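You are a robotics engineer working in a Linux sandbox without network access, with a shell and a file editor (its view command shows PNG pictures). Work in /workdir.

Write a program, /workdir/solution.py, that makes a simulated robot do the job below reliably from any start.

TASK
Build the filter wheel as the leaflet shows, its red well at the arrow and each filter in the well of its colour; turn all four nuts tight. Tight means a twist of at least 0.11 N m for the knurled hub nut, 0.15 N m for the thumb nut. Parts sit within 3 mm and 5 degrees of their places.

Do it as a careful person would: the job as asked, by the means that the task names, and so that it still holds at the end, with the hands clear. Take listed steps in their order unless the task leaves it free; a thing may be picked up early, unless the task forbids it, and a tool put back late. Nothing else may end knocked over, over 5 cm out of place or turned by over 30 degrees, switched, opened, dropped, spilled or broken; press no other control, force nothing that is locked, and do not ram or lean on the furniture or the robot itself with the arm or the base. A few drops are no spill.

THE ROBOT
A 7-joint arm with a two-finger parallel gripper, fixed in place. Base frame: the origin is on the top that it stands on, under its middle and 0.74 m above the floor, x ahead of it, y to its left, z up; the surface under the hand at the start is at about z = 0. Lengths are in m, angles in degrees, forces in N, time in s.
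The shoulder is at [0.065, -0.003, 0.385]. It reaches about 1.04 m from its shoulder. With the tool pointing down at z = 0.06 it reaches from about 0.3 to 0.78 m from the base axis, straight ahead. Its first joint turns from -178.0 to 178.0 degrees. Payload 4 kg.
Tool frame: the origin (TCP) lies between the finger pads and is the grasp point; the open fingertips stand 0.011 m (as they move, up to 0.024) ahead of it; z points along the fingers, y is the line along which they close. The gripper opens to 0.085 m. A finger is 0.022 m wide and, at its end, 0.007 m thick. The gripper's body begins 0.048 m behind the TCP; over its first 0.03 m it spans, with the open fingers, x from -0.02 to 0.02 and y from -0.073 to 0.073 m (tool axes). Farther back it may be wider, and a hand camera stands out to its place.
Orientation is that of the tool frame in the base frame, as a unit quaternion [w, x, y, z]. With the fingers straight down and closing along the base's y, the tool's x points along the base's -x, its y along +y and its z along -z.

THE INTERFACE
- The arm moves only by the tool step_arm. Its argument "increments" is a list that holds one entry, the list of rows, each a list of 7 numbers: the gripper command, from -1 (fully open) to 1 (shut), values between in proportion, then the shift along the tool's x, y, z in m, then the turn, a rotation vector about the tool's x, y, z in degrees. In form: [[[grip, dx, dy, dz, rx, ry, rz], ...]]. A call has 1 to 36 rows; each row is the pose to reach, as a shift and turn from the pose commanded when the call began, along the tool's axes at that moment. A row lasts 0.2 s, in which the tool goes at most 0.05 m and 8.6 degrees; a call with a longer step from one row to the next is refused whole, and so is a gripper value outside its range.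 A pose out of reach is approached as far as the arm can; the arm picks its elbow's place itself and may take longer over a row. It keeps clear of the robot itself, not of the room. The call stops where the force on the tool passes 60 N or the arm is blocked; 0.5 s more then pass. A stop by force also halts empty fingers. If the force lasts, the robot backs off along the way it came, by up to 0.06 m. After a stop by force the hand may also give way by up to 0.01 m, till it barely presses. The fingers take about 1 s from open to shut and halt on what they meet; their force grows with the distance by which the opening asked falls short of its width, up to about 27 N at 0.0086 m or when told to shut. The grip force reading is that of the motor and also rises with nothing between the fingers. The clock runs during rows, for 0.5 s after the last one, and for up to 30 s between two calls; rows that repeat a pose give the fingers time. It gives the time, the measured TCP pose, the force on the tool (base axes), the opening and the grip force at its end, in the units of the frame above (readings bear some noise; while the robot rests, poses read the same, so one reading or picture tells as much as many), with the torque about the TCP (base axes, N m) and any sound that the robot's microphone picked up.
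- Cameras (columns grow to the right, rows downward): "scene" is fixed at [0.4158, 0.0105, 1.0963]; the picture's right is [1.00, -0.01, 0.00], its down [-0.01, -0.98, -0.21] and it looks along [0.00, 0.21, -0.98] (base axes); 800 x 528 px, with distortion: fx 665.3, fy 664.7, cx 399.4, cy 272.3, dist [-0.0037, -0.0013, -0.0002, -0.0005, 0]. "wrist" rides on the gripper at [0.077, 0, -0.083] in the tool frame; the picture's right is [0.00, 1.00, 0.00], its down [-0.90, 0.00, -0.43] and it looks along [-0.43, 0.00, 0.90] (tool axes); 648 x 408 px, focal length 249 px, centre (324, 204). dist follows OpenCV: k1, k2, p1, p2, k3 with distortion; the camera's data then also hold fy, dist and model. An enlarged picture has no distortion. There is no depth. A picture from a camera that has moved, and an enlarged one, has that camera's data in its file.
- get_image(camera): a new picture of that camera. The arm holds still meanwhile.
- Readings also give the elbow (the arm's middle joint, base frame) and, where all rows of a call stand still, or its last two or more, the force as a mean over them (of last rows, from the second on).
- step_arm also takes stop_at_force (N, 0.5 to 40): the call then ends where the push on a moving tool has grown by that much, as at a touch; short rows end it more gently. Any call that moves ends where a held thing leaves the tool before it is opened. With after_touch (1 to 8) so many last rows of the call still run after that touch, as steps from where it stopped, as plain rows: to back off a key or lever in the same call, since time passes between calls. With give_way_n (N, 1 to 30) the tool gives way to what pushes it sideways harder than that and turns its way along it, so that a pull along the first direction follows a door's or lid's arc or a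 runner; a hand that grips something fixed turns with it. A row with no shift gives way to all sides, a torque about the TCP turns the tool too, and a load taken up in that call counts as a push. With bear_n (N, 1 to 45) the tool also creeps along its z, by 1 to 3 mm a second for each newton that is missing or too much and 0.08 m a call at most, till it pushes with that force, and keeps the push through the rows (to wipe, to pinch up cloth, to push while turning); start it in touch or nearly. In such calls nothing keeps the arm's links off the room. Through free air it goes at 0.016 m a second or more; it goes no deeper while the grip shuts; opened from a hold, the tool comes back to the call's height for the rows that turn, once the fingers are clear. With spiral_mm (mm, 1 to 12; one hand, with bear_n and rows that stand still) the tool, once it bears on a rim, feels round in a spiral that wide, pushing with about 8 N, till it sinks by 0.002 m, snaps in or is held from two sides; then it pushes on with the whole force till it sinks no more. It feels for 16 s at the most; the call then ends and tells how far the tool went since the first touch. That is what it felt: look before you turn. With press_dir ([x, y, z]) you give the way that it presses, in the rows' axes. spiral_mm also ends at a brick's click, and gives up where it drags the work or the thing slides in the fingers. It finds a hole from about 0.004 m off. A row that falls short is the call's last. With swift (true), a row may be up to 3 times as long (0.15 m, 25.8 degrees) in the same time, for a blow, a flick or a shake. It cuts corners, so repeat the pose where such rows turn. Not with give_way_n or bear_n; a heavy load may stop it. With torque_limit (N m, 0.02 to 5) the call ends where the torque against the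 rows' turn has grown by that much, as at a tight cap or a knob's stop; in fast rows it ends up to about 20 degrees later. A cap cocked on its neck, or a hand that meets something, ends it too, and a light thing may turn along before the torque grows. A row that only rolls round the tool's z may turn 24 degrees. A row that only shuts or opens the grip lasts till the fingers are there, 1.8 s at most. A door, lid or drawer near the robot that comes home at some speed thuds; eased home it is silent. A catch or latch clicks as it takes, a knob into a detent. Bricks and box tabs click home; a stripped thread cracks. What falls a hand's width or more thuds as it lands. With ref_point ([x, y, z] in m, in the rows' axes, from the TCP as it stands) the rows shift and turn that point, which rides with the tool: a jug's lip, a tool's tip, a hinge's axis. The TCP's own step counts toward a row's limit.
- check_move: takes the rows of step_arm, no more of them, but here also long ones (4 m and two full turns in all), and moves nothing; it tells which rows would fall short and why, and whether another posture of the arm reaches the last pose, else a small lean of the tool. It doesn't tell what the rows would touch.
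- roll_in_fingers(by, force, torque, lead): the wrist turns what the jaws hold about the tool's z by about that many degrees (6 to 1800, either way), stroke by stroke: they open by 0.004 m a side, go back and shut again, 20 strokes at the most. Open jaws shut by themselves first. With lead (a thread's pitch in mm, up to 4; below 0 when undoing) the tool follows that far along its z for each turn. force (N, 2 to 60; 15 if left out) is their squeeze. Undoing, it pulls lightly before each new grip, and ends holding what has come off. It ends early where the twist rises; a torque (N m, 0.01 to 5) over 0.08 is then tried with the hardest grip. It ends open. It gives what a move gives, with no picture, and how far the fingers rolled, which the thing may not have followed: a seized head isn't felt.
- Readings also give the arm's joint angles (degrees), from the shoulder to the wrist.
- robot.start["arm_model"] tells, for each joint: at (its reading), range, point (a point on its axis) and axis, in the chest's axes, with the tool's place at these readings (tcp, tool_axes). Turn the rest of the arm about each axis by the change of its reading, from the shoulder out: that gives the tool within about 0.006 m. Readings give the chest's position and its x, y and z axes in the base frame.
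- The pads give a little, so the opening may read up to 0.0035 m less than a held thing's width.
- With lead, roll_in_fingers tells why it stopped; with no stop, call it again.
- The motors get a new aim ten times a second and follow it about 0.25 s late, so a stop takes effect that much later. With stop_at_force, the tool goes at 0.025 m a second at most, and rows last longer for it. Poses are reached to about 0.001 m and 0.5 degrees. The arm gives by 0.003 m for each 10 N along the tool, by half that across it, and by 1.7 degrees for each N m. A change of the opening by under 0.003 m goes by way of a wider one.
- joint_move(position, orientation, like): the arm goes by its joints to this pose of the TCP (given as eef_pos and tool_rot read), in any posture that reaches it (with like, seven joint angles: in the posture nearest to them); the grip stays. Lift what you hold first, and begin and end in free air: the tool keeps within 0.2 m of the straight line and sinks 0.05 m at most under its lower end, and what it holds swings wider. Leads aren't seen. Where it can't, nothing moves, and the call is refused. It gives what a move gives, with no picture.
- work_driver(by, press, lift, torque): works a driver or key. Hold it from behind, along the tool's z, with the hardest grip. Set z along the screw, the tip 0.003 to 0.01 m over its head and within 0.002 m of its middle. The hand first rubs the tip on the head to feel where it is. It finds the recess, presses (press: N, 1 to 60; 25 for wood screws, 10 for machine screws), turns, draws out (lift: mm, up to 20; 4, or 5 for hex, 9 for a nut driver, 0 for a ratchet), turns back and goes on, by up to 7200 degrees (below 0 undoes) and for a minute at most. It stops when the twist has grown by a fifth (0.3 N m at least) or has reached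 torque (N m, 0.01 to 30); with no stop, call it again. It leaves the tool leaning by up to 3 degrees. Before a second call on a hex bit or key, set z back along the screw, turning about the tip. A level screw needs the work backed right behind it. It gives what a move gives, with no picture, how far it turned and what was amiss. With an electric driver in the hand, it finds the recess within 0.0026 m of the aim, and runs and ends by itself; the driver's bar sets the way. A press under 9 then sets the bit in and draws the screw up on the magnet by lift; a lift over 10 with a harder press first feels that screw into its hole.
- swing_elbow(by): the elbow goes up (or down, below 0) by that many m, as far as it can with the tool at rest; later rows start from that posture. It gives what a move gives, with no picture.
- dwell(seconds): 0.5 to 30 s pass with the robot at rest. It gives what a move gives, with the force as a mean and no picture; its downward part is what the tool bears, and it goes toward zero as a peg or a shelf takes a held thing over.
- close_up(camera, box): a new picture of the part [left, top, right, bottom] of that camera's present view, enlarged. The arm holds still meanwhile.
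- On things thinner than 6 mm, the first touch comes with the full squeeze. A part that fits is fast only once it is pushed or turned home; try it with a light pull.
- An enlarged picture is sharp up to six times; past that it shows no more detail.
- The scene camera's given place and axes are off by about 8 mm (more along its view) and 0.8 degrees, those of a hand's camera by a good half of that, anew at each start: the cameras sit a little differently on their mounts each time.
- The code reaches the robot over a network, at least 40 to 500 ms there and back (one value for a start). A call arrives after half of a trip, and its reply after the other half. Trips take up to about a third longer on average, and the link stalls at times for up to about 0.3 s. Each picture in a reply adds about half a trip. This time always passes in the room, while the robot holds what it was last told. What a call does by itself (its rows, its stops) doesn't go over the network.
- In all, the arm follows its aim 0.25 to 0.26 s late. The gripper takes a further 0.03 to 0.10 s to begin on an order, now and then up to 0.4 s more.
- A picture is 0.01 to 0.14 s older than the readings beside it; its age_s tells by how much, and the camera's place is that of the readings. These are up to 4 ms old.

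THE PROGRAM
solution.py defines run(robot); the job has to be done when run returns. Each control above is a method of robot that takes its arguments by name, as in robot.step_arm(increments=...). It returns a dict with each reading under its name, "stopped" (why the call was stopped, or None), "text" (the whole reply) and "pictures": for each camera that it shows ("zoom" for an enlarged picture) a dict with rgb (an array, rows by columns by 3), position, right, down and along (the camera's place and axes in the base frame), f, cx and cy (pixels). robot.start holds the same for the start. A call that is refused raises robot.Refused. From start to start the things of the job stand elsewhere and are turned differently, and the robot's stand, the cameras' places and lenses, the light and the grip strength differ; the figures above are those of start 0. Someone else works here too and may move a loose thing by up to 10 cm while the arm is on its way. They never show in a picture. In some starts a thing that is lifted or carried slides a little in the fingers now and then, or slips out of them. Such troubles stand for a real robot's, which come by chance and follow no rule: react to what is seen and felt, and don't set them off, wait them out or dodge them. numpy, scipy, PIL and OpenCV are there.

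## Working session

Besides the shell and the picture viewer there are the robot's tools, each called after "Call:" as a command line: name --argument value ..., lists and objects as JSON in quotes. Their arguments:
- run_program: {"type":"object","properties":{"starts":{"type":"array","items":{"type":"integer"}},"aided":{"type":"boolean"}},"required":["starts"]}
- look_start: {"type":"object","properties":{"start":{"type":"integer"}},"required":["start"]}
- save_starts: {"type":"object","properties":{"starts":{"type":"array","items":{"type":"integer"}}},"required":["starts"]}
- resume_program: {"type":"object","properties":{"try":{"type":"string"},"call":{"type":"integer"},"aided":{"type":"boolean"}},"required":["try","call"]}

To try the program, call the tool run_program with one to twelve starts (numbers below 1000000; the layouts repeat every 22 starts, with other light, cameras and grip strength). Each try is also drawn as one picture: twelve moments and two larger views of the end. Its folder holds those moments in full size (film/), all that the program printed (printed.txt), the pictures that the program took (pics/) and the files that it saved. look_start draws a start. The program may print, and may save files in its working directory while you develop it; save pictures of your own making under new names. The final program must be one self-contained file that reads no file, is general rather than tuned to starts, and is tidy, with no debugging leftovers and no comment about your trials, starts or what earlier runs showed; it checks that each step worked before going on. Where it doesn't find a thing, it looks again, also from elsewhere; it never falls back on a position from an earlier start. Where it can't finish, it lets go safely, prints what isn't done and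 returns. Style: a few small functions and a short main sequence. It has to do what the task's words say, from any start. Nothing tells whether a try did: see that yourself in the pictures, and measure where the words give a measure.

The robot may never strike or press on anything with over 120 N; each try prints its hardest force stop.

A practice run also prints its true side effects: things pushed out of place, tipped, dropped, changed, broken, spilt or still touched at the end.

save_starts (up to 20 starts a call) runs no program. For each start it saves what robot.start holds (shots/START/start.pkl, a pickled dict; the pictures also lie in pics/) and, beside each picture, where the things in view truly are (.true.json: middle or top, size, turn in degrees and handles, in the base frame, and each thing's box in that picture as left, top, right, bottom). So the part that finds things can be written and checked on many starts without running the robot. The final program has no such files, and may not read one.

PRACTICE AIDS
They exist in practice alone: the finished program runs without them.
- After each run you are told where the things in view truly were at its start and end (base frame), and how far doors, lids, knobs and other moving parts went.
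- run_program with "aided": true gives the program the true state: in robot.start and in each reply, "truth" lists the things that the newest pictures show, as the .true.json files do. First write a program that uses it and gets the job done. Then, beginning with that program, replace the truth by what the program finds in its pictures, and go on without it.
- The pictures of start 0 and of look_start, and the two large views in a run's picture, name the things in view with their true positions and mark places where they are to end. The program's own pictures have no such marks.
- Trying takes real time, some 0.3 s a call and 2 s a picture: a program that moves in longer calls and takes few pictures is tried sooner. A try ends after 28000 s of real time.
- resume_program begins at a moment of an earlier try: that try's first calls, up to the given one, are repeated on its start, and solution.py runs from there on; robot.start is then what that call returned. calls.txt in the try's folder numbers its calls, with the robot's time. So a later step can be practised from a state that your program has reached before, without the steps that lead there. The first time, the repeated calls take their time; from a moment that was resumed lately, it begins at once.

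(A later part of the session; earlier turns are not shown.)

Call:
run_program --starts '[312,313,314,315,316,317,318,319,320,321,322,323]'

```text
start 312: the program ran to its end; ended at 1751 s after 552 calls; force stops 0; side effects: none; picture: runs/037_start312/film.png
truly, at the start (base frame, m): wheel base middle [0.45, 0.291, 0.035], turned 0.0 degrees; bronze bush middle [0.438, 0.109, 0.006], turned 155.0 degrees; filter wheel middle [0.234, 0.352, 0.009], turned 3.0 degrees; filter cell middle [0.423, 0.451, 0.008], turned 11.0 degrees; filter cell middle [0.56, 0.131, 0.008], turned 98.0 degrees; filter cell middle [0.713, 0.205, 0.008], turned 175.0 degrees; filter cell middle [0.767, 0.076, 0.008], turned 123.0 degrees; filter cell middle [0.848, 0.44, 0.008], turned 61.0 degrees; filter cell middle [0.607, 0.247, 0.008], turned -31.0 degrees; clamp disc middle [0.095, 0.297, 0.007], turned 160.0 degrees; spacer sleeve middle [0.478, 0.444, 0.019], turned -115.0 degrees; spacer sleeve middle [0.235, 0.452, 0.019], turned -94.0 degrees; spacer sleeve middle [0.357, 0.107, 0.019], turned 22.0 degrees; wheel cover middle [0.668, 0.389, 0.009], turned -8.0 degrees; knurled hub nut middle [0.365, 0.151, 0.006], turned 58.0 degrees; thumb nut middle [0.882, 0.282, 0.007], turned 168.0 degrees
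truly, at the end (base frame, m): wheel base middle [0.45, 0.292, 0.035], turned 0.0 degrees; filter wheel middle [0.449, 0.29, 0.037], turned -1.0 degrees; filter cell middle [0.449, 0.246, 0.039], turned 59.0 degrees; filter cell middle [0.487, 0.267, 0.039], turned 51.0 degrees; filter cell middle [0.488, 0.312, 0.039], turned -160.0 degrees; filter cell middle [0.45, 0.334, 0.039], turned -153.0 degrees; filter cell middle [0.411, 0.313, 0.039], turned 1.0 degrees; filter cell middle [0.411, 0.268, 0.039], turned -28.0 degrees; clamp disc middle [0.45, 0.291, 0.053], turned 110.0 degrees; spacer sleeve middle [0.45, 0.368, 0.034], turned -133.0 degrees; spacer sleeve middle [0.374, 0.235, 0.034], turned -120.0 degrees; spacer sleeve middle [0.525, 0.234, 0.034], turned -5.0 degrees; wheel cover middle [0.451, 0.301, 0.062], turned 0.0 degrees; knurled hub nut middle [0.45, 0.29, 0.066], turned 52.0 degrees; thumb nut middle [0.525, 0.235, 0.064], turned 145.0 degrees; thumb nut middle [0.45, 0.368, 0.064], turned -101.0 degrees
wheel: a move ended short (stopped in row 7: the held thing left the tool; the commanded pose is now the measured one) 122.3 [0.335 0.336 0.151] 0.0
cover: a move ended short (stopped in row 1: the held thing left the tool; the commanded pose is now the measured one) 856.5 [0.666 0.377 0.089] 0.0
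thumb nut: it is no longer where it was seen 921.4 [0.778 0.144 0.05 ] 0.0322
The filter wheel is built.

start 313: the program ran to its end; ended at 1641 s after 459 calls; force stops 0; side effects: none; picture: runs/037_start313/film.png
truly, at the start (base frame, m): wheel base middle [0.31, 0.29, 0.035], turned 5.0 degrees; bronze bush middle [-0.064, 0.424, 0.006], turned 92.0 degrees; filter wheel middle [0.077, 0.303, 0.009], turned 59.0 degrees; filter cell middle [0.33, 0.464, 0.008], turned -163.0 degrees; filter cell middle [0.662, 0.36, 0.008], turned 143.0 degrees; filter cell middle [0.474, 0.25, 0.008], turned 57.0 degrees; filter cell middle [0.493, 0.066, 0.008], turned -104.0 degrees; filter cell middle [0.158, 0.173, 0.008], turned -174.0 degrees; filter cell middle [0.54, 0.137, 0.008], turned -151.0 degrees; clamp disc middle [-0.076, 0.329, 0.007], turned 4.0 degrees; spacer sleeve middle [0.288, 0.058, 0.019], turned 136.0 degrees; spacer sleeve middle [0.393, 0.46, 0.019], turned 135.0 degrees; spacer sleeve middle [0.103, 0.436, 0.019], turned 28.0 degrees; wheel cover middle [0.525, 0.411, 0.009], turned 0.0 degrees; knurled hub nut middle [0.006, 0.434, 0.006], turned -48.0 degrees; thumb nut middle [0.37, 0.079, 0.007], turned 129.0 degrees
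truly, at the end (base frame, m): wheel base middle [0.31, 0.29, 0.035], turned 4.0 degrees; filter wheel middle [0.31, 0.289, 0.037], turned 5.0 degrees; filter cell middle [0.314, 0.245, 0.039], turned -119.0 degrees; filter cell middle [0.35, 0.27, 0.039], turned 86.0 degrees; filter cell middle [0.346, 0.313, 0.039], turned 61.0 degrees; filter cell middle [0.306, 0.333, 0.039], turned -18.0 degrees; filter cell middle [0.271, 0.307, 0.039], turned 141.0 degrees; filter cell middle [0.274, 0.264, 0.039], turned -133.0 degrees; clamp disc middle [0.309, 0.288, 0.053], turned -59.0 degrees; spacer sleeve middle [0.389, 0.239, 0.034], turned 89.0 degrees; spacer sleeve middle [0.24, 0.227, 0.034], turned 62.0 degrees; spacer sleeve middle [0.304, 0.366, 0.034], turned 38.0 degrees; wheel cover middle [0.308, 0.299, 0.062], turned 4.0 degrees; knurled hub nut middle [0.31, 0.288, 0.066], turned -99.0 degrees; thumb nut middle [0.239, 0.228, 0.064], turned 133.0 degrees; thumb nut middle [0.304, 0.366, 0.064], turned -17.0 degrees
The filter wheel is built.

start 314: the program ran to its end; ended at 1813 s after 600 calls; force stops 0; side effects: none; picture: runs/037_start314/film.png
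truly, at the start (base frame, m): wheel base middle [0.378, 0.247, 0.035], turned 0.0 degrees; bronze bush middle [0.2, 0.486, 0.006], turned -76.0 degrees; filter wheel middle [0.143, 0.319, 0.009], turned 19.0 degrees; filter cell middle [0.79, 0.359, 0.008], turned -170.0 degrees; filter cell middle [0.783, 0.292, 0.008], turned -55.0 degrees; filter cell middle [0.876, 0.315, 0.008], turned -113.0 degrees; filter cell middle [0.367, 0.073, 0.008], turned -85.0 degrees; filter cell middle [0.696, 0.276, 0.008], turned 118.0 degrees; filter cell middle [0.323, 0.434, 0.008], turned 176.0 degrees; clamp disc middle [-0.037, 0.269, 0.007], turned 170.0 degrees; spacer sleeve middle [0.146, 0.444, 0.019], turned 151.0 degrees; spacer sleeve middle [-0.013, 0.43, 0.019], turned 106.0 degrees; spacer sleeve middle [0.372, 0.374, 0.019], turned 170.0 degrees; wheel cover middle [0.619, 0.398, 0.009], turned 177.0 degrees; knurled hub nut middle [0.281, 0.031, 0.006], turned 21.0 degrees; thumb nut middle [0.753, 0.179, 0.007], turned -88.0 degrees
truly, at the end (base frame, m): wheel base middle [0.378, 0.247, 0.035], turned 0.0 degrees; filter wheel middle [0.378, 0.246, 0.037], turned 0.0 degrees; filter cell middle [0.378, 0.202, 0.039], turned -76.0 degrees; filter cell middle [0.416, 0.224, 0.039], turned -108.0 degrees; filter cell middle [0.416, 0.268, 0.039], turned -103.0 degrees; filter cell middle [0.377, 0.289, 0.039], turned -8.0 degrees; filter cell middle [0.339, 0.268, 0.039], turned 85.0 degrees; filter cell middle [0.339, 0.223, 0.039], turned 157.0 degrees; clamp disc middle [0.378, 0.247, 0.053], turned 108.0 degrees; spacer sleeve middle [0.453, 0.191, 0.034], turned 32.0 degrees; spacer sleeve middle [0.303, 0.191, 0.034], turned 45.0 degrees; spacer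 sleeve middle [0.378, 0.324, 0.034], turned 156.0 degrees; wheel cover middle [0.377, 0.257, 0.062], turned 0.0 degrees; knurled hub nut middle [0.378, 0.246, 0.066], turned 60.0 degrees; thumb nut middle [0.378, 0.324, 0.064], turned -104.0 degrees; thumb nut middle [0.453, 0.191, 0.064], turned 27.0 degrees
disc: a move ended short (stopped in row 10: the held thing left the tool; the commanded pose is now the measured one) 425.1 [0.198 0.327 0.126] 0.0
spacer: it slid in the fingers 878.5 [0.452 0.19  0.134] 0.0148
spacer: it slid in the fingers 917.8 [0.454 0.191 0.137] 0.0149
cover: a move ended short (stopped in row 3: the held thing left the tool; the commanded pose is now the measured one) 989.4 [0.62 0.41 0.09] 0.0
thumb nut: a move ended short (stopped in row 1: the held thing left the tool; the commanded pose is now the measured one) 1073.0 [0.753 0.178 0.088] 0.0
The filter wheel is built.

start 315: the program ran to its end; ended at 1665 s after 507 calls; force stops 0; side effects: none; picture: runs/037_start315/film.png
truly, at the start (base frame, m): wheel base middle [0.445, 0.274, 0.035], turned 88.0 degrees; bronze bush middle [0.382, 0.11, 0.006], turned 130.0 degrees; filter wheel middle [0.195, 0.254, 0.009], turned 146.0 degrees; filter cell middle [0.688, 0.215, 0.008], turned 146.0 degrees; filter cell middle [0.504, 0.097, 0.008], turned -162.0 degrees; filter cell middle [0.589, 0.226, 0.008], turned 153.0 degrees; filter cell middle [0.669, 0.163, 0.008], turned -90.0 degrees; filter cell middle [0.749, 0.201, 0.008], turned 123.0 degrees; filter cell middle [0.746, 0.027, 0.008], turned -43.0 degrees; clamp disc middle [0.222, 0.076, 0.007], turned 99.0 degrees; spacer sleeve middle [0.166, 0.385, 0.019], turned 13.0 degrees; spacer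 sleeve middle [0.456, 0.428, 0.019], turned -165.0 degrees; spacer sleeve middle [0.287, 0.406, 0.019], turned 168.0 degrees; wheel cover middle [0.823, 0.36, 0.009], turned -15.0 degrees; knurled hub nut middle [0.037, 0.346, 0.006], turned 56.0 degrees; thumb nut middle [0.591, 0.313, 0.007], turned 62.0 degrees
truly, at the end (base frame, m): wheel base middle [0.445, 0.274, 0.035], turned 88.0 degrees; filter wheel middle [0.446, 0.274, 0.037], turned 89.0 degrees; filter cell middle [0.49, 0.273, 0.039], turned 125.0 degrees; filter cell middle [0.469, 0.312, 0.039], turned -115.0 degrees; filter cell middle [0.425, 0.313, 0.039], turned -113.0 degrees; filter cell middle [0.402, 0.275, 0.039], turned -106.0 degrees; filter cell middle [0.423, 0.236, 0.039], turned 160.0 degrees; filter cell middle [0.468, 0.236, 0.039], turned 78.0 degrees; clamp disc middle [0.447, 0.274, 0.053], turned 109.0 degrees; spacer sleeve middle [0.498, 0.197, 0.034], turned -123.0 degrees; spacer sleeve middle [0.368, 0.277, 0.034], turned 147.0 degrees; spacer sleeve middle [0.504, 0.347, 0.034], turned 164.0 degrees; wheel cover middle [0.435, 0.275, 0.062], turned 88.0 degrees; knurled hub nut middle [0.446, 0.274, 0.066], turned 15.0 degrees; thumb nut middle [0.368, 0.277, 0.064], turned 42.0 degrees; thumb nut middle [0.498, 0.197, 0.064], turned -83.0 degrees
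white cell: it is no longer where it was seen 251.4 [0.747 0.027 0.049] 0.0377
purple cell: it slid in the fingers 330.3 [0.423 0.236 0.12 ] 0.0273
The filter wheel is built.

start 316: the program ran to its end; ended at 1711 s after 520 calls; force stops 0; side effects: none; picture: runs/037_start316/film.png
truly, at the start (base frame, m): wheel base middle [0.452, 0.229, 0.035], turned 2.0 degrees; bronze bush middle [0.653, 0.05, 0.006], turned -140.0 degrees; filter wheel middle [0.208, 0.319, 0.009], turned 7.0 degrees; filter cell middle [0.777, 0.138, 0.008], turned -75.0 degrees; filter cell middle [0.837, 0.123, 0.008], turned -145.0 degrees; filter cell middle [0.748, 0.247, 0.008], turned 172.0 degrees; filter cell middle [0.927, 0.295, 0.008], turned 151.0 degrees; filter cell middle [0.479, 0.391, 0.008], turned 168.0 degrees; filter cell middle [0.631, 0.161, 0.008], turned 32.0 degrees; clamp disc middle [0.083, 0.464, 0.007], turned 121.0 degrees; spacer sleeve middle [0.074, 0.38, 0.019], turned -112.0 degrees; spacer sleeve middle [0.293, 0.158, 0.019], turned 37.0 degrees; spacer sleeve middle [0.333, 0.377, 0.019], turned 129.0 degrees; wheel cover middle [0.675, 0.361, 0.009], turned 0.0 degrees; knurled hub nut middle [0.244, 0.186, 0.006], turned 129.0 degrees; thumb nut middle [0.703, 0.174, 0.007], turned -73.0 degrees
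truly, at the end (base frame, m): wheel base middle [0.452, 0.227, 0.035], turned 2.0 degrees; filter wheel middle [0.452, 0.226, 0.037], turned 2.0 degrees; filter cell middle [0.453, 0.182, 0.039], turned 7.0 degrees; filter cell middle [0.491, 0.206, 0.039], turned -175.0 degrees; filter cell middle [0.489, 0.25, 0.039], turned 135.0 degrees; filter cell middle [0.45, 0.27, 0.039], turned -136.0 degrees; filter cell middle [0.413, 0.246, 0.039], turned 98.0 degrees; filter cell middle [0.415, 0.203, 0.039], turned 47.0 degrees; clamp disc middle [0.452, 0.226, 0.053], turned 64.0 degrees; spacer sleeve middle [0.529, 0.174, 0.034], turned 124.0 degrees; spacer sleeve middle [0.449, 0.304, 0.034], turned 97.0 degrees; spacer sleeve middle [0.378, 0.169, 0.034], turned 61.0 degrees; wheel cover middle [0.45, 0.236, 0.062], turned 2.0 degrees; knurled hub nut middle [0.452, 0.226, 0.066], turned -60.0 degrees; thumb nut middle [0.379, 0.168, 0.064], turned 54.0 degrees; thumb nut middle [0.528, 0.174, 0.064], turned -109.0 degrees
yellow cell: it is no longer where it was seen 196.2 [0.832 0.123 0.046] 0.0376
The filter wheel is built.

start 317: the program ran to its end; ended at 1914 s after 585 calls; force stops 0; side effects: none; picture: runs/037_start317/film.png
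truly, at the start (base frame, m): wheel base middle [0.415, 0.232, 0.035], turned 1.0 degrees; bronze bush middle [0.215, 0.119, 0.006], turned -134.0 degrees; filter wheel middle [0.188, 0.307, 0.009], turned 20.0 degrees; filter cell middle [0.796, 0.341, 0.008], turned 178.0 degrees; filter cell middle [0.566, 0.072, 0.008], turned 15.0 degrees; filter cell middle [0.349, 0.089, 0.008], turned 100.0 degrees; filter cell middle [0.67, 0.213, 0.008], turned -166.0 degrees; filter cell middle [0.65, 0.162, 0.008], turned -90.0 degrees; filter cell middle [0.86, 0.284, 0.008], turned -78.0 degrees; clamp disc middle [-0.014, 0.408, 0.007], turned -80.0 degrees; spacer sleeve middle [0.312, 0.414, 0.019], turned -177.0 degrees; spacer sleeve middle [0.04, 0.34, 0.019], turned 88.0 degrees; spacer sleeve middle [0.112, 0.414, 0.019], turned 109.0 degrees; wheel cover middle [0.625, 0.361, 0.009], turned 0.0 degrees; knurled hub nut middle [0.063, 0.396, 0.006], turned -114.0 degrees; thumb nut middle [0.72, 0.211, 0.007], turned -17.0 degrees
truly, at the end (base frame, m): wheel base middle [0.413, 0.232, 0.035], turned 1.0 degrees; filter wheel middle [0.413, 0.23, 0.037], turned 1.0 degrees; filter cell middle [0.414, 0.186, 0.039], turned -115.0 degrees; filter cell middle [0.451, 0.209, 0.039], turned -19.0 degrees; filter cell middle [0.451, 0.253, 0.039], turned 113.0 degrees; filter cell middle [0.413, 0.274, 0.039], turned -95.0 degrees; filter cell middle [0.374, 0.252, 0.039], turned -136.0 degrees; filter cell middle [0.375, 0.208, 0.039], turned -67.0 degrees; clamp disc middle [0.413, 0.23, 0.053], turned -148.0 degrees; spacer sleeve middle [0.339, 0.174, 0.034], turned 149.0 degrees; spacer sleeve middle [0.489, 0.177, 0.034], turned -58.0 degrees; spacer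 sleeve middle [0.412, 0.308, 0.034], turned 68.0 degrees; wheel cover middle [0.412, 0.242, 0.062], turned 1.0 degrees; knurled hub nut middle [0.413, 0.23, 0.066], turned -140.0 degrees; thumb nut middle [0.412, 0.308, 0.064], turned -26.0 degrees; thumb nut middle [0.339, 0.174, 0.064], turned 69.0 degrees
First look: too few views of the base.
yellow cell: it slid in the fingers 285.7 [0.455 0.21  0.119] 0.0276
spacer: a move ended short (stopped in row 13: the held thing left the tool; the commanded pose is now the measured one) 913.6 [0.402 0.241 0.148] 0.0002
The filter wheel is built.

start 318: the program ran to its end; ended at 1876 s after 597 calls; force stops 0; side effects: none; picture: runs/037_start318/film.png
truly, at the start (base frame, m): wheel base middle [0.433, -0.144, 0.035], turned 43.0 degrees; bronze bush middle [0.489, 0.147, 0.006], turned -174.0 degrees; filter wheel middle [0.289, 0.067, 0.009], turned -20.0 degrees; filter cell middle [0.493, -0.01, 0.008], turned -55.0 degrees; filter cell middle [0.647, -0.416, 0.008], turned -95.0 degrees; filter cell middle [0.376, -0.383, 0.008], turned 76.0 degrees; filter cell middle [0.719, -0.469, 0.008], turned 39.0 degrees; filter cell middle [0.569, -0.388, 0.008], turned -114.0 degrees; filter cell middle [0.621, -0.07, 0.008], turned 61.0 degrees; clamp disc middle [0.182, 0.201, 0.007], turned 107.0 degrees; spacer sleeve middle [0.563, -0.014, 0.019], turned -133.0 degrees; spacer sleeve middle [0.565, 0.091, 0.019], turned -48.0 degrees; spacer sleeve middle [0.449, 0.051, 0.019], turned -77.0 degrees; wheel cover middle [0.724, -0.17, 0.009], turned 34.0 degrees; knurled hub nut middle [0.242, 0.26, 0.006], turned -120.0 degrees; thumb nut middle [0.471, -0.386, 0.007], turned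 -34.0 degrees
truly, at the end (base frame, m): wheel base middle [0.427, -0.143, 0.035], turned 41.0 degrees; filter wheel middle [0.428, -0.144, 0.037], turned 41.0 degrees; filter cell middle [0.457, -0.176, 0.039], turned -113.0 degrees; filter cell middle [0.472, -0.135, 0.039], turned -46.0 degrees; filter cell middle [0.442, -0.102, 0.039], turned -162.0 degrees; filter cell middle [0.399, -0.11, 0.039], turned 28.0 degrees; filter cell middle [0.385, -0.152, 0.039], turned -57.0 degrees; filter cell middle [0.414, -0.185, 0.039], turned -42.0 degrees; clamp disc middle [0.428, -0.143, 0.053], turned 36.0 degrees; spacer sleeve middle [0.408, -0.234, 0.034], turned 128.0 degrees; spacer sleeve middle [0.376, -0.085, 0.034], turned -21.0 degrees; spacer sleeve middle [0.521, -0.135, 0.034], turned 29.0 degrees; wheel cover middle [0.421, -0.136, 0.062], turned 41.0 degrees; knurled hub nut middle [0.428, -0.144, 0.066], turned -178.0 degrees; thumb nut middle [0.407, -0.235, 0.064], turned -60.0 degrees; thumb nut middle [0.52, -0.136, 0.064], turned 90.0 degrees
wheel: a move ended short (stopped in row 1: the held thing left the tool; the commanded pose is now the measured one) 112.3 [0.297 0.068 0.098] 0.0
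wheel: a move ended short (stopped in row 1: the held thing left the tool; the commanded pose is now the measured one) 148.1 [0.309 0.07  0.097] 0.0
thumb nut: a move ended short (stopped in row 2: the held thing left the tool; the commanded pose is now the measured one) 1329.6 [ 0.596 -0.249  0.091] 0.0
The filter wheel is built.

start 319: the program ran to its end; ended at 1680 s after 495 calls; force stops 0; side effects: none; picture: runs/037_start319/film.png
truly, at the start (base frame, m): wheel base middle [0.48, -0.072, 0.035], turned -44.0 degrees; bronze bush middle [0.307, 0.037, 0.006], turned -136.0 degrees; filter wheel middle [0.378, 0.137, 0.009], turned -47.0 degrees; filter cell middle [0.618, 0.017, 0.008], turned 124.0 degrees; filter cell middle [0.6, -0.381, 0.008], turned 170.0 degrees; filter cell middle [0.448, -0.292, 0.008], turned -169.0 degrees; filter cell middle [0.64, -0.321, 0.008], turned 11.0 degrees; filter cell middle [0.324, -0.228, 0.008], turned 134.0 degrees; filter cell middle [0.563, -0.242, 0.008], turned 9.0 degrees; clamp disc middle [0.239, 0.177, 0.007], turned 56.0 degrees; spacer sleeve middle [0.281, 0.246, 0.019], turned -153.0 degrees; spacer sleeve middle [0.517, 0.12, 0.019], turned 131.0 degrees; spacer sleeve middle [0.571, 0.051, 0.019], turned -121.0 degrees; wheel cover middle [0.706, -0.134, 0.009], turned -44.0 degrees; knurled hub nut middle [0.474, 0.283, 0.006], turned -126.0 degrees; thumb nut middle [0.846, -0.254, 0.007], turned -78.0 degrees
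truly, at the end (base frame, m): wheel base middle [0.479, -0.072, 0.035], turned -45.0 degrees; filter wheel middle [0.478, -0.073, 0.037], turned -43.0 degrees; filter cell middle [0.449, -0.105, 0.039], turned 177.0 degrees; filter cell middle [0.491, -0.115, 0.039], turned 125.0 degrees; filter cell middle [0.521, -0.083, 0.039], turned -144.0 degrees; filter cell middle [0.508, -0.041, 0.039], turned 87.0 degrees; filter cell middle [0.466, -0.031, 0.039], turned 102.0 degrees; filter cell middle [0.436, -0.063, 0.039], turned 21.0 degrees; clamp disc middle [0.478, -0.073, 0.053], turned 0.0 degrees; spacer sleeve middle [0.493, -0.164, 0.034], turned 77.0 degrees; spacer sleeve middle [0.533, -0.017, 0.034], turned 158.0 degrees; spacer sleeve middle [0.386, -0.059, 0.034], turned 152.0 degrees; wheel cover middle [0.486, -0.065, 0.062], turned -45.0 degrees; knurled hub nut middle [0.478, -0.073, 0.066], turned -102.0 degrees; thumb nut middle [0.386, -0.059, 0.064], turned -127.0 degrees; thumb nut middle [0.493, -0.165, 0.064], turned -87.0 degrees
yellow cell: it is no longer where it was seen 197.7 [ 0.601 -0.382  0.048] 0.0376
The filter wheel is built.

start 320: the program ran to its end; ended at 1674 s after 502 calls; force stops 0; side effects: none; picture: runs/037_start320/film.png
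truly, at the start (base frame, m): wheel base middle [0.385, 0.296, 0.035], turned -1.0 degrees; bronze bush middle [0.221, 0.161, 0.006], turned 107.0 degrees; filter wheel middle [0.167, 0.389, 0.009], turned -75.0 degrees; filter cell middle [0.392, 0.438, 0.008], turned 131.0 degrees; filter cell middle [0.477, 0.105, 0.008], turned -144.0 degrees; filter cell middle [0.471, 0.459, 0.008], turned 28.0 degrees; filter cell middle [0.805, 0.244, 0.008], turned -128.0 degrees; filter cell middle [0.568, 0.173, 0.008], turned -173.0 degrees; filter cell middle [0.281, 0.443, 0.008], turned 23.0 degrees; clamp disc middle [-0.021, 0.445, 0.007], turned -147.0 degrees; spacer sleeve middle [-0.071, 0.349, 0.019], turned -81.0 degrees; spacer sleeve middle [0.22, 0.255, 0.019], turned -101.0 degrees; spacer sleeve middle [0.129, 0.504, 0.019], turned 170.0 degrees; wheel cover middle [0.617, 0.379, 0.009], turned 4.0 degrees; knurled hub nut middle [0.012, 0.327, 0.006], turned 28.0 degrees; thumb nut middle [0.539, 0.258, 0.007], turned 136.0 degrees
truly, at the end (base frame, m): wheel base middle [0.385, 0.296, 0.035], turned -1.0 degrees; filter wheel middle [0.385, 0.294, 0.037], turned -1.0 degrees; filter cell middle [0.385, 0.25, 0.039], turned 168.0 degrees; filter cell middle [0.422, 0.272, 0.039], turned 171.0 degrees; filter cell middle [0.423, 0.316, 0.039], turned 18.0 degrees; filter cell middle [0.386, 0.338, 0.039], turned -56.0 degrees; filter cell middle [0.347, 0.317, 0.039], turned 116.0 degrees; filter cell middle [0.346, 0.273, 0.039], turned -11.0 degrees; clamp disc middle [0.385, 0.294, 0.053], turned 150.0 degrees; spacer sleeve middle [0.459, 0.238, 0.034], turned 109.0 degrees; spacer sleeve middle [0.386, 0.372, 0.034], turned -129.0 degrees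; spacer sleeve middle [0.309, 0.24, 0.034], turned -169.0 degrees; wheel cover middle [0.385, 0.305, 0.062], turned -1.0 degrees; knurled hub nut middle [0.385, 0.294, 0.066], turned -26.0 degrees; thumb nut middle [0.309, 0.24, 0.064], turned 129.0 degrees; thumb nut middle [0.386, 0.372, 0.064], turned 29.0 degrees
purple cell: it is no longer where it was seen 315.4 [0.568 0.17  0.048] 0.0375
spacer: a move ended short (stopped in row 14: the held thing left the tool; the commanded pose is now the measured one) 811.1 [0.168 0.391 0.129] 0.0001
The filter wheel is built.

start 321: the program ran to its end; ended at 1669 s after 511 calls; force stops 0; side effects: none; picture: runs/037_start321/film.png
truly, at the start (base frame, m): wheel base middle [0.4, 0.301, 0.035], turned 1.0 degrees; bronze bush middle [0.448, 0.164, 0.006], turned 11.0 degrees; filter wheel middle [0.171, 0.336, 0.009], turned -90.0 degrees; filter cell middle [0.882, 0.44, 0.008], turned 44.0 degrees; filter cell middle [0.395, 0.454, 0.008], turned -19.0 degrees; filter cell middle [0.786, 0.194, 0.008], turned 151.0 degrees; filter cell middle [0.695, 0.195, 0.008], turned -176.0 degrees; filter cell middle [0.811, 0.258, 0.008], turned -87.0 degrees; filter cell middle [0.664, 0.08, 0.008], turned -139.0 degrees; clamp disc middle [0.264, 0.074, 0.007], turned 10.0 degrees; spacer sleeve middle [0.154, 0.471, 0.019], turned -153.0 degrees; spacer sleeve middle [0.068, 0.363, 0.019], turned -142.0 degrees; spacer sleeve middle [0.192, 0.502, 0.019], turned -139.0 degrees; wheel cover middle [0.621, 0.35, 0.009], turned -107.0 degrees; knurled hub nut middle [0.283, 0.157, 0.006], turned -105.0 degrees; thumb nut middle [0.493, 0.14, 0.007], turned -132.0 degrees
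truly, at the end (base frame, m): wheel base middle [0.398, 0.301, 0.035], turned 2.0 degrees; filter wheel middle [0.399, 0.299, 0.037], turned 0.0 degrees; filter cell middle [0.399, 0.255, 0.039], turned 105.0 degrees; filter cell middle [0.437, 0.278, 0.039], turned -103.0 degrees; filter cell middle [0.437, 0.322, 0.039], turned 167.0 degrees; filter cell middle [0.399, 0.343, 0.039], turned -102.0 degrees; filter cell middle [0.361, 0.321, 0.039], turned -131.0 degrees; filter cell middle [0.361, 0.277, 0.039], turned -115.0 degrees; clamp disc middle [0.398, 0.3, 0.053], turned 33.0 degrees; spacer sleeve middle [0.326, 0.242, 0.034], turned 166.0 degrees; spacer sleeve middle [0.475, 0.246, 0.034], turned 94.0 degrees; spacer sleeve middle [0.396, 0.377, 0.034], turned -155.0 degrees; wheel cover middle [0.398, 0.31, 0.062], turned 2.0 degrees; knurled hub nut middle [0.399, 0.299, 0.066], turned -98.0 degrees; thumb nut middle [0.325, 0.242, 0.064], turned -148.0 degrees; thumb nut middle [0.475, 0.247, 0.064], turned -72.0 degrees
purple cell: it slid in the fingers 351.1 [0.363 0.321 0.119] 0.0274
The filter wheel is built.

start 322: the program ran to its end; ended at 1630 s after 478 calls; force stops 0; side effects: none; picture: runs/037_start322/film.png
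truly, at the start (base frame, m): wheel base middle [0.449, 0.306, 0.035], turned -2.0 degrees; bronze bush middle [0.63, 0.239, 0.006], turned 44.0 degrees; filter wheel middle [0.13, 0.338, 0.009], turned 116.0 degrees; filter cell middle [0.671, 0.177, 0.008], turned 161.0 degrees; filter cell middle [0.52, 0.442, 0.008], turned 29.0 degrees; filter cell middle [0.849, 0.087, 0.008], turned -174.0 degrees; filter cell middle [0.793, 0.199, 0.008], turned -106.0 degrees; filter cell middle [0.385, 0.153, 0.008], turned -26.0 degrees; filter cell middle [0.449, 0.111, 0.008], turned -93.0 degrees; clamp disc middle [0.11, 0.486, 0.007], turned -55.0 degrees; spacer sleeve middle [0.266, 0.208, 0.019], turned -89.0 degrees; spacer sleeve middle [0.327, 0.475, 0.019], turned 59.0 degrees; spacer sleeve middle [0.46, 0.441, 0.019], turned 62.0 degrees; wheel cover middle [0.669, 0.394, 0.009], turned -10.0 degrees; knurled hub nut middle [0.333, 0.058, 0.006], turned 27.0 degrees; thumb nut middle [0.821, 0.49, 0.007], turned -113.0 degrees
truly, at the end (base frame, m): wheel base middle [0.448, 0.306, 0.035], turned -2.0 degrees; filter wheel middle [0.449, 0.305, 0.037], turned -3.0 degrees; filter cell middle [0.447, 0.261, 0.039], turned -126.0 degrees; filter cell middle [0.485, 0.281, 0.039], turned -47.0 degrees; filter cell middle [0.488, 0.325, 0.039], turned -152.0 degrees; filter cell middle [0.451, 0.349, 0.039], turned -36.0 degrees; filter cell middle [0.412, 0.329, 0.039], turned -84.0 degrees; filter cell middle [0.409, 0.285, 0.039], turned -81.0 degrees; clamp disc middle [0.449, 0.305, 0.053], turned -103.0 degrees; spacer sleeve middle [0.522, 0.248, 0.034], turned 119.0 degrees; spacer sleeve middle [0.372, 0.252, 0.034], turned 32.0 degrees; spacer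 sleeve middle [0.45, 0.383, 0.034], turned 53.0 degrees; wheel cover middle [0.449, 0.316, 0.062], turned -2.0 degrees; knurled hub nut middle [0.448, 0.305, 0.066], turned 54.0 degrees; thumb nut middle [0.522, 0.248, 0.064], turned -94.0 degrees; thumb nut middle [0.372, 0.252, 0.064], turned -13.0 degrees
The filter wheel is built.

start 323: the program ran to its end; ended at 1928 s after 543 calls; force stops 0; side effects: none; picture: runs/037_start323/film.png
truly, at the start (base frame, m): wheel base middle [0.421, 0.007, 0.035], turned -41.0 degrees; bronze bush middle [0.535, -0.134, 0.006], turned 35.0 degrees; filter wheel middle [0.255, 0.149, 0.009], turned -29.0 degrees; filter cell middle [0.33, -0.226, 0.008], turned 168.0 degrees; filter cell middle [0.596, 0.032, 0.008], turned 10.0 degrees; filter cell middle [0.368, -0.145, 0.008], turned 6.0 degrees; filter cell middle [0.637, -0.409, 0.008], turned -42.0 degrees; filter cell middle [0.64, -0.263, 0.008], turned -21.0 degrees; filter cell middle [0.46, -0.302, 0.008], turned -21.0 degrees; clamp disc middle [0.146, 0.246, 0.007], turned -66.0 degrees; spacer sleeve middle [0.36, 0.347, 0.019], turned -120.0 degrees; spacer sleeve middle [0.318, 0.339, 0.019], turned -52.0 degrees; wheel cover middle [0.663, -0.097, 0.009], turned -43.0 degrees; knurled hub nut middle [0.289, -0.054, 0.006], turned 160.0 degrees; thumb nut middle [0.465, -0.15, 0.007], turned -60.0 degrees; thumb nut middle [0.75, -0.271, 0.007], turned -78.0 degrees
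truly, at the end (base frame, m): wheel base middle [0.42, 0.007, 0.035], turned -41.0 degrees; filter wheel middle [0.419, 0.006, 0.037], turned -42.0 degrees; filter cell middle [0.389, -0.027, 0.039], turned -104.0 degrees; filter cell middle [0.432, -0.036, 0.039], turned -65.0 degrees; filter cell middle [0.462, -0.004, 0.039], turned 20.0 degrees; filter cell middle [0.449, 0.038, 0.039], turned 43.0 degrees; filter cell middle [0.406, 0.048, 0.039], turned -69.0 degrees; filter cell middle [0.376, 0.015, 0.039], turned 3.0 degrees; clamp disc middle [0.419, 0.005, 0.053], turned -137.0 degrees; spacer sleeve middle [0.47, 0.064, 0.034], turned -111.0 degrees; spacer sleeve middle [0.327, 0.013, 0.034], turned -119.0 degrees; spacer sleeve middle [0.439, -0.085, 0.034], turned 169.0 degrees; wheel cover middle [0.426, 0.013, 0.062], turned -41.0 degrees; knurled hub nut middle [0.419, 0.005, 0.066], turned 158.0 degrees; thumb nut middle [0.44, -0.085, 0.064], turned -74.0 degrees; thumb nut middle [0.326, 0.013, 0.064], turned -88.0 degrees
wheel: it is no longer where it was seen 116.6 [0.259 0.152 0.054] 0.0364
The filter wheel is built.
```

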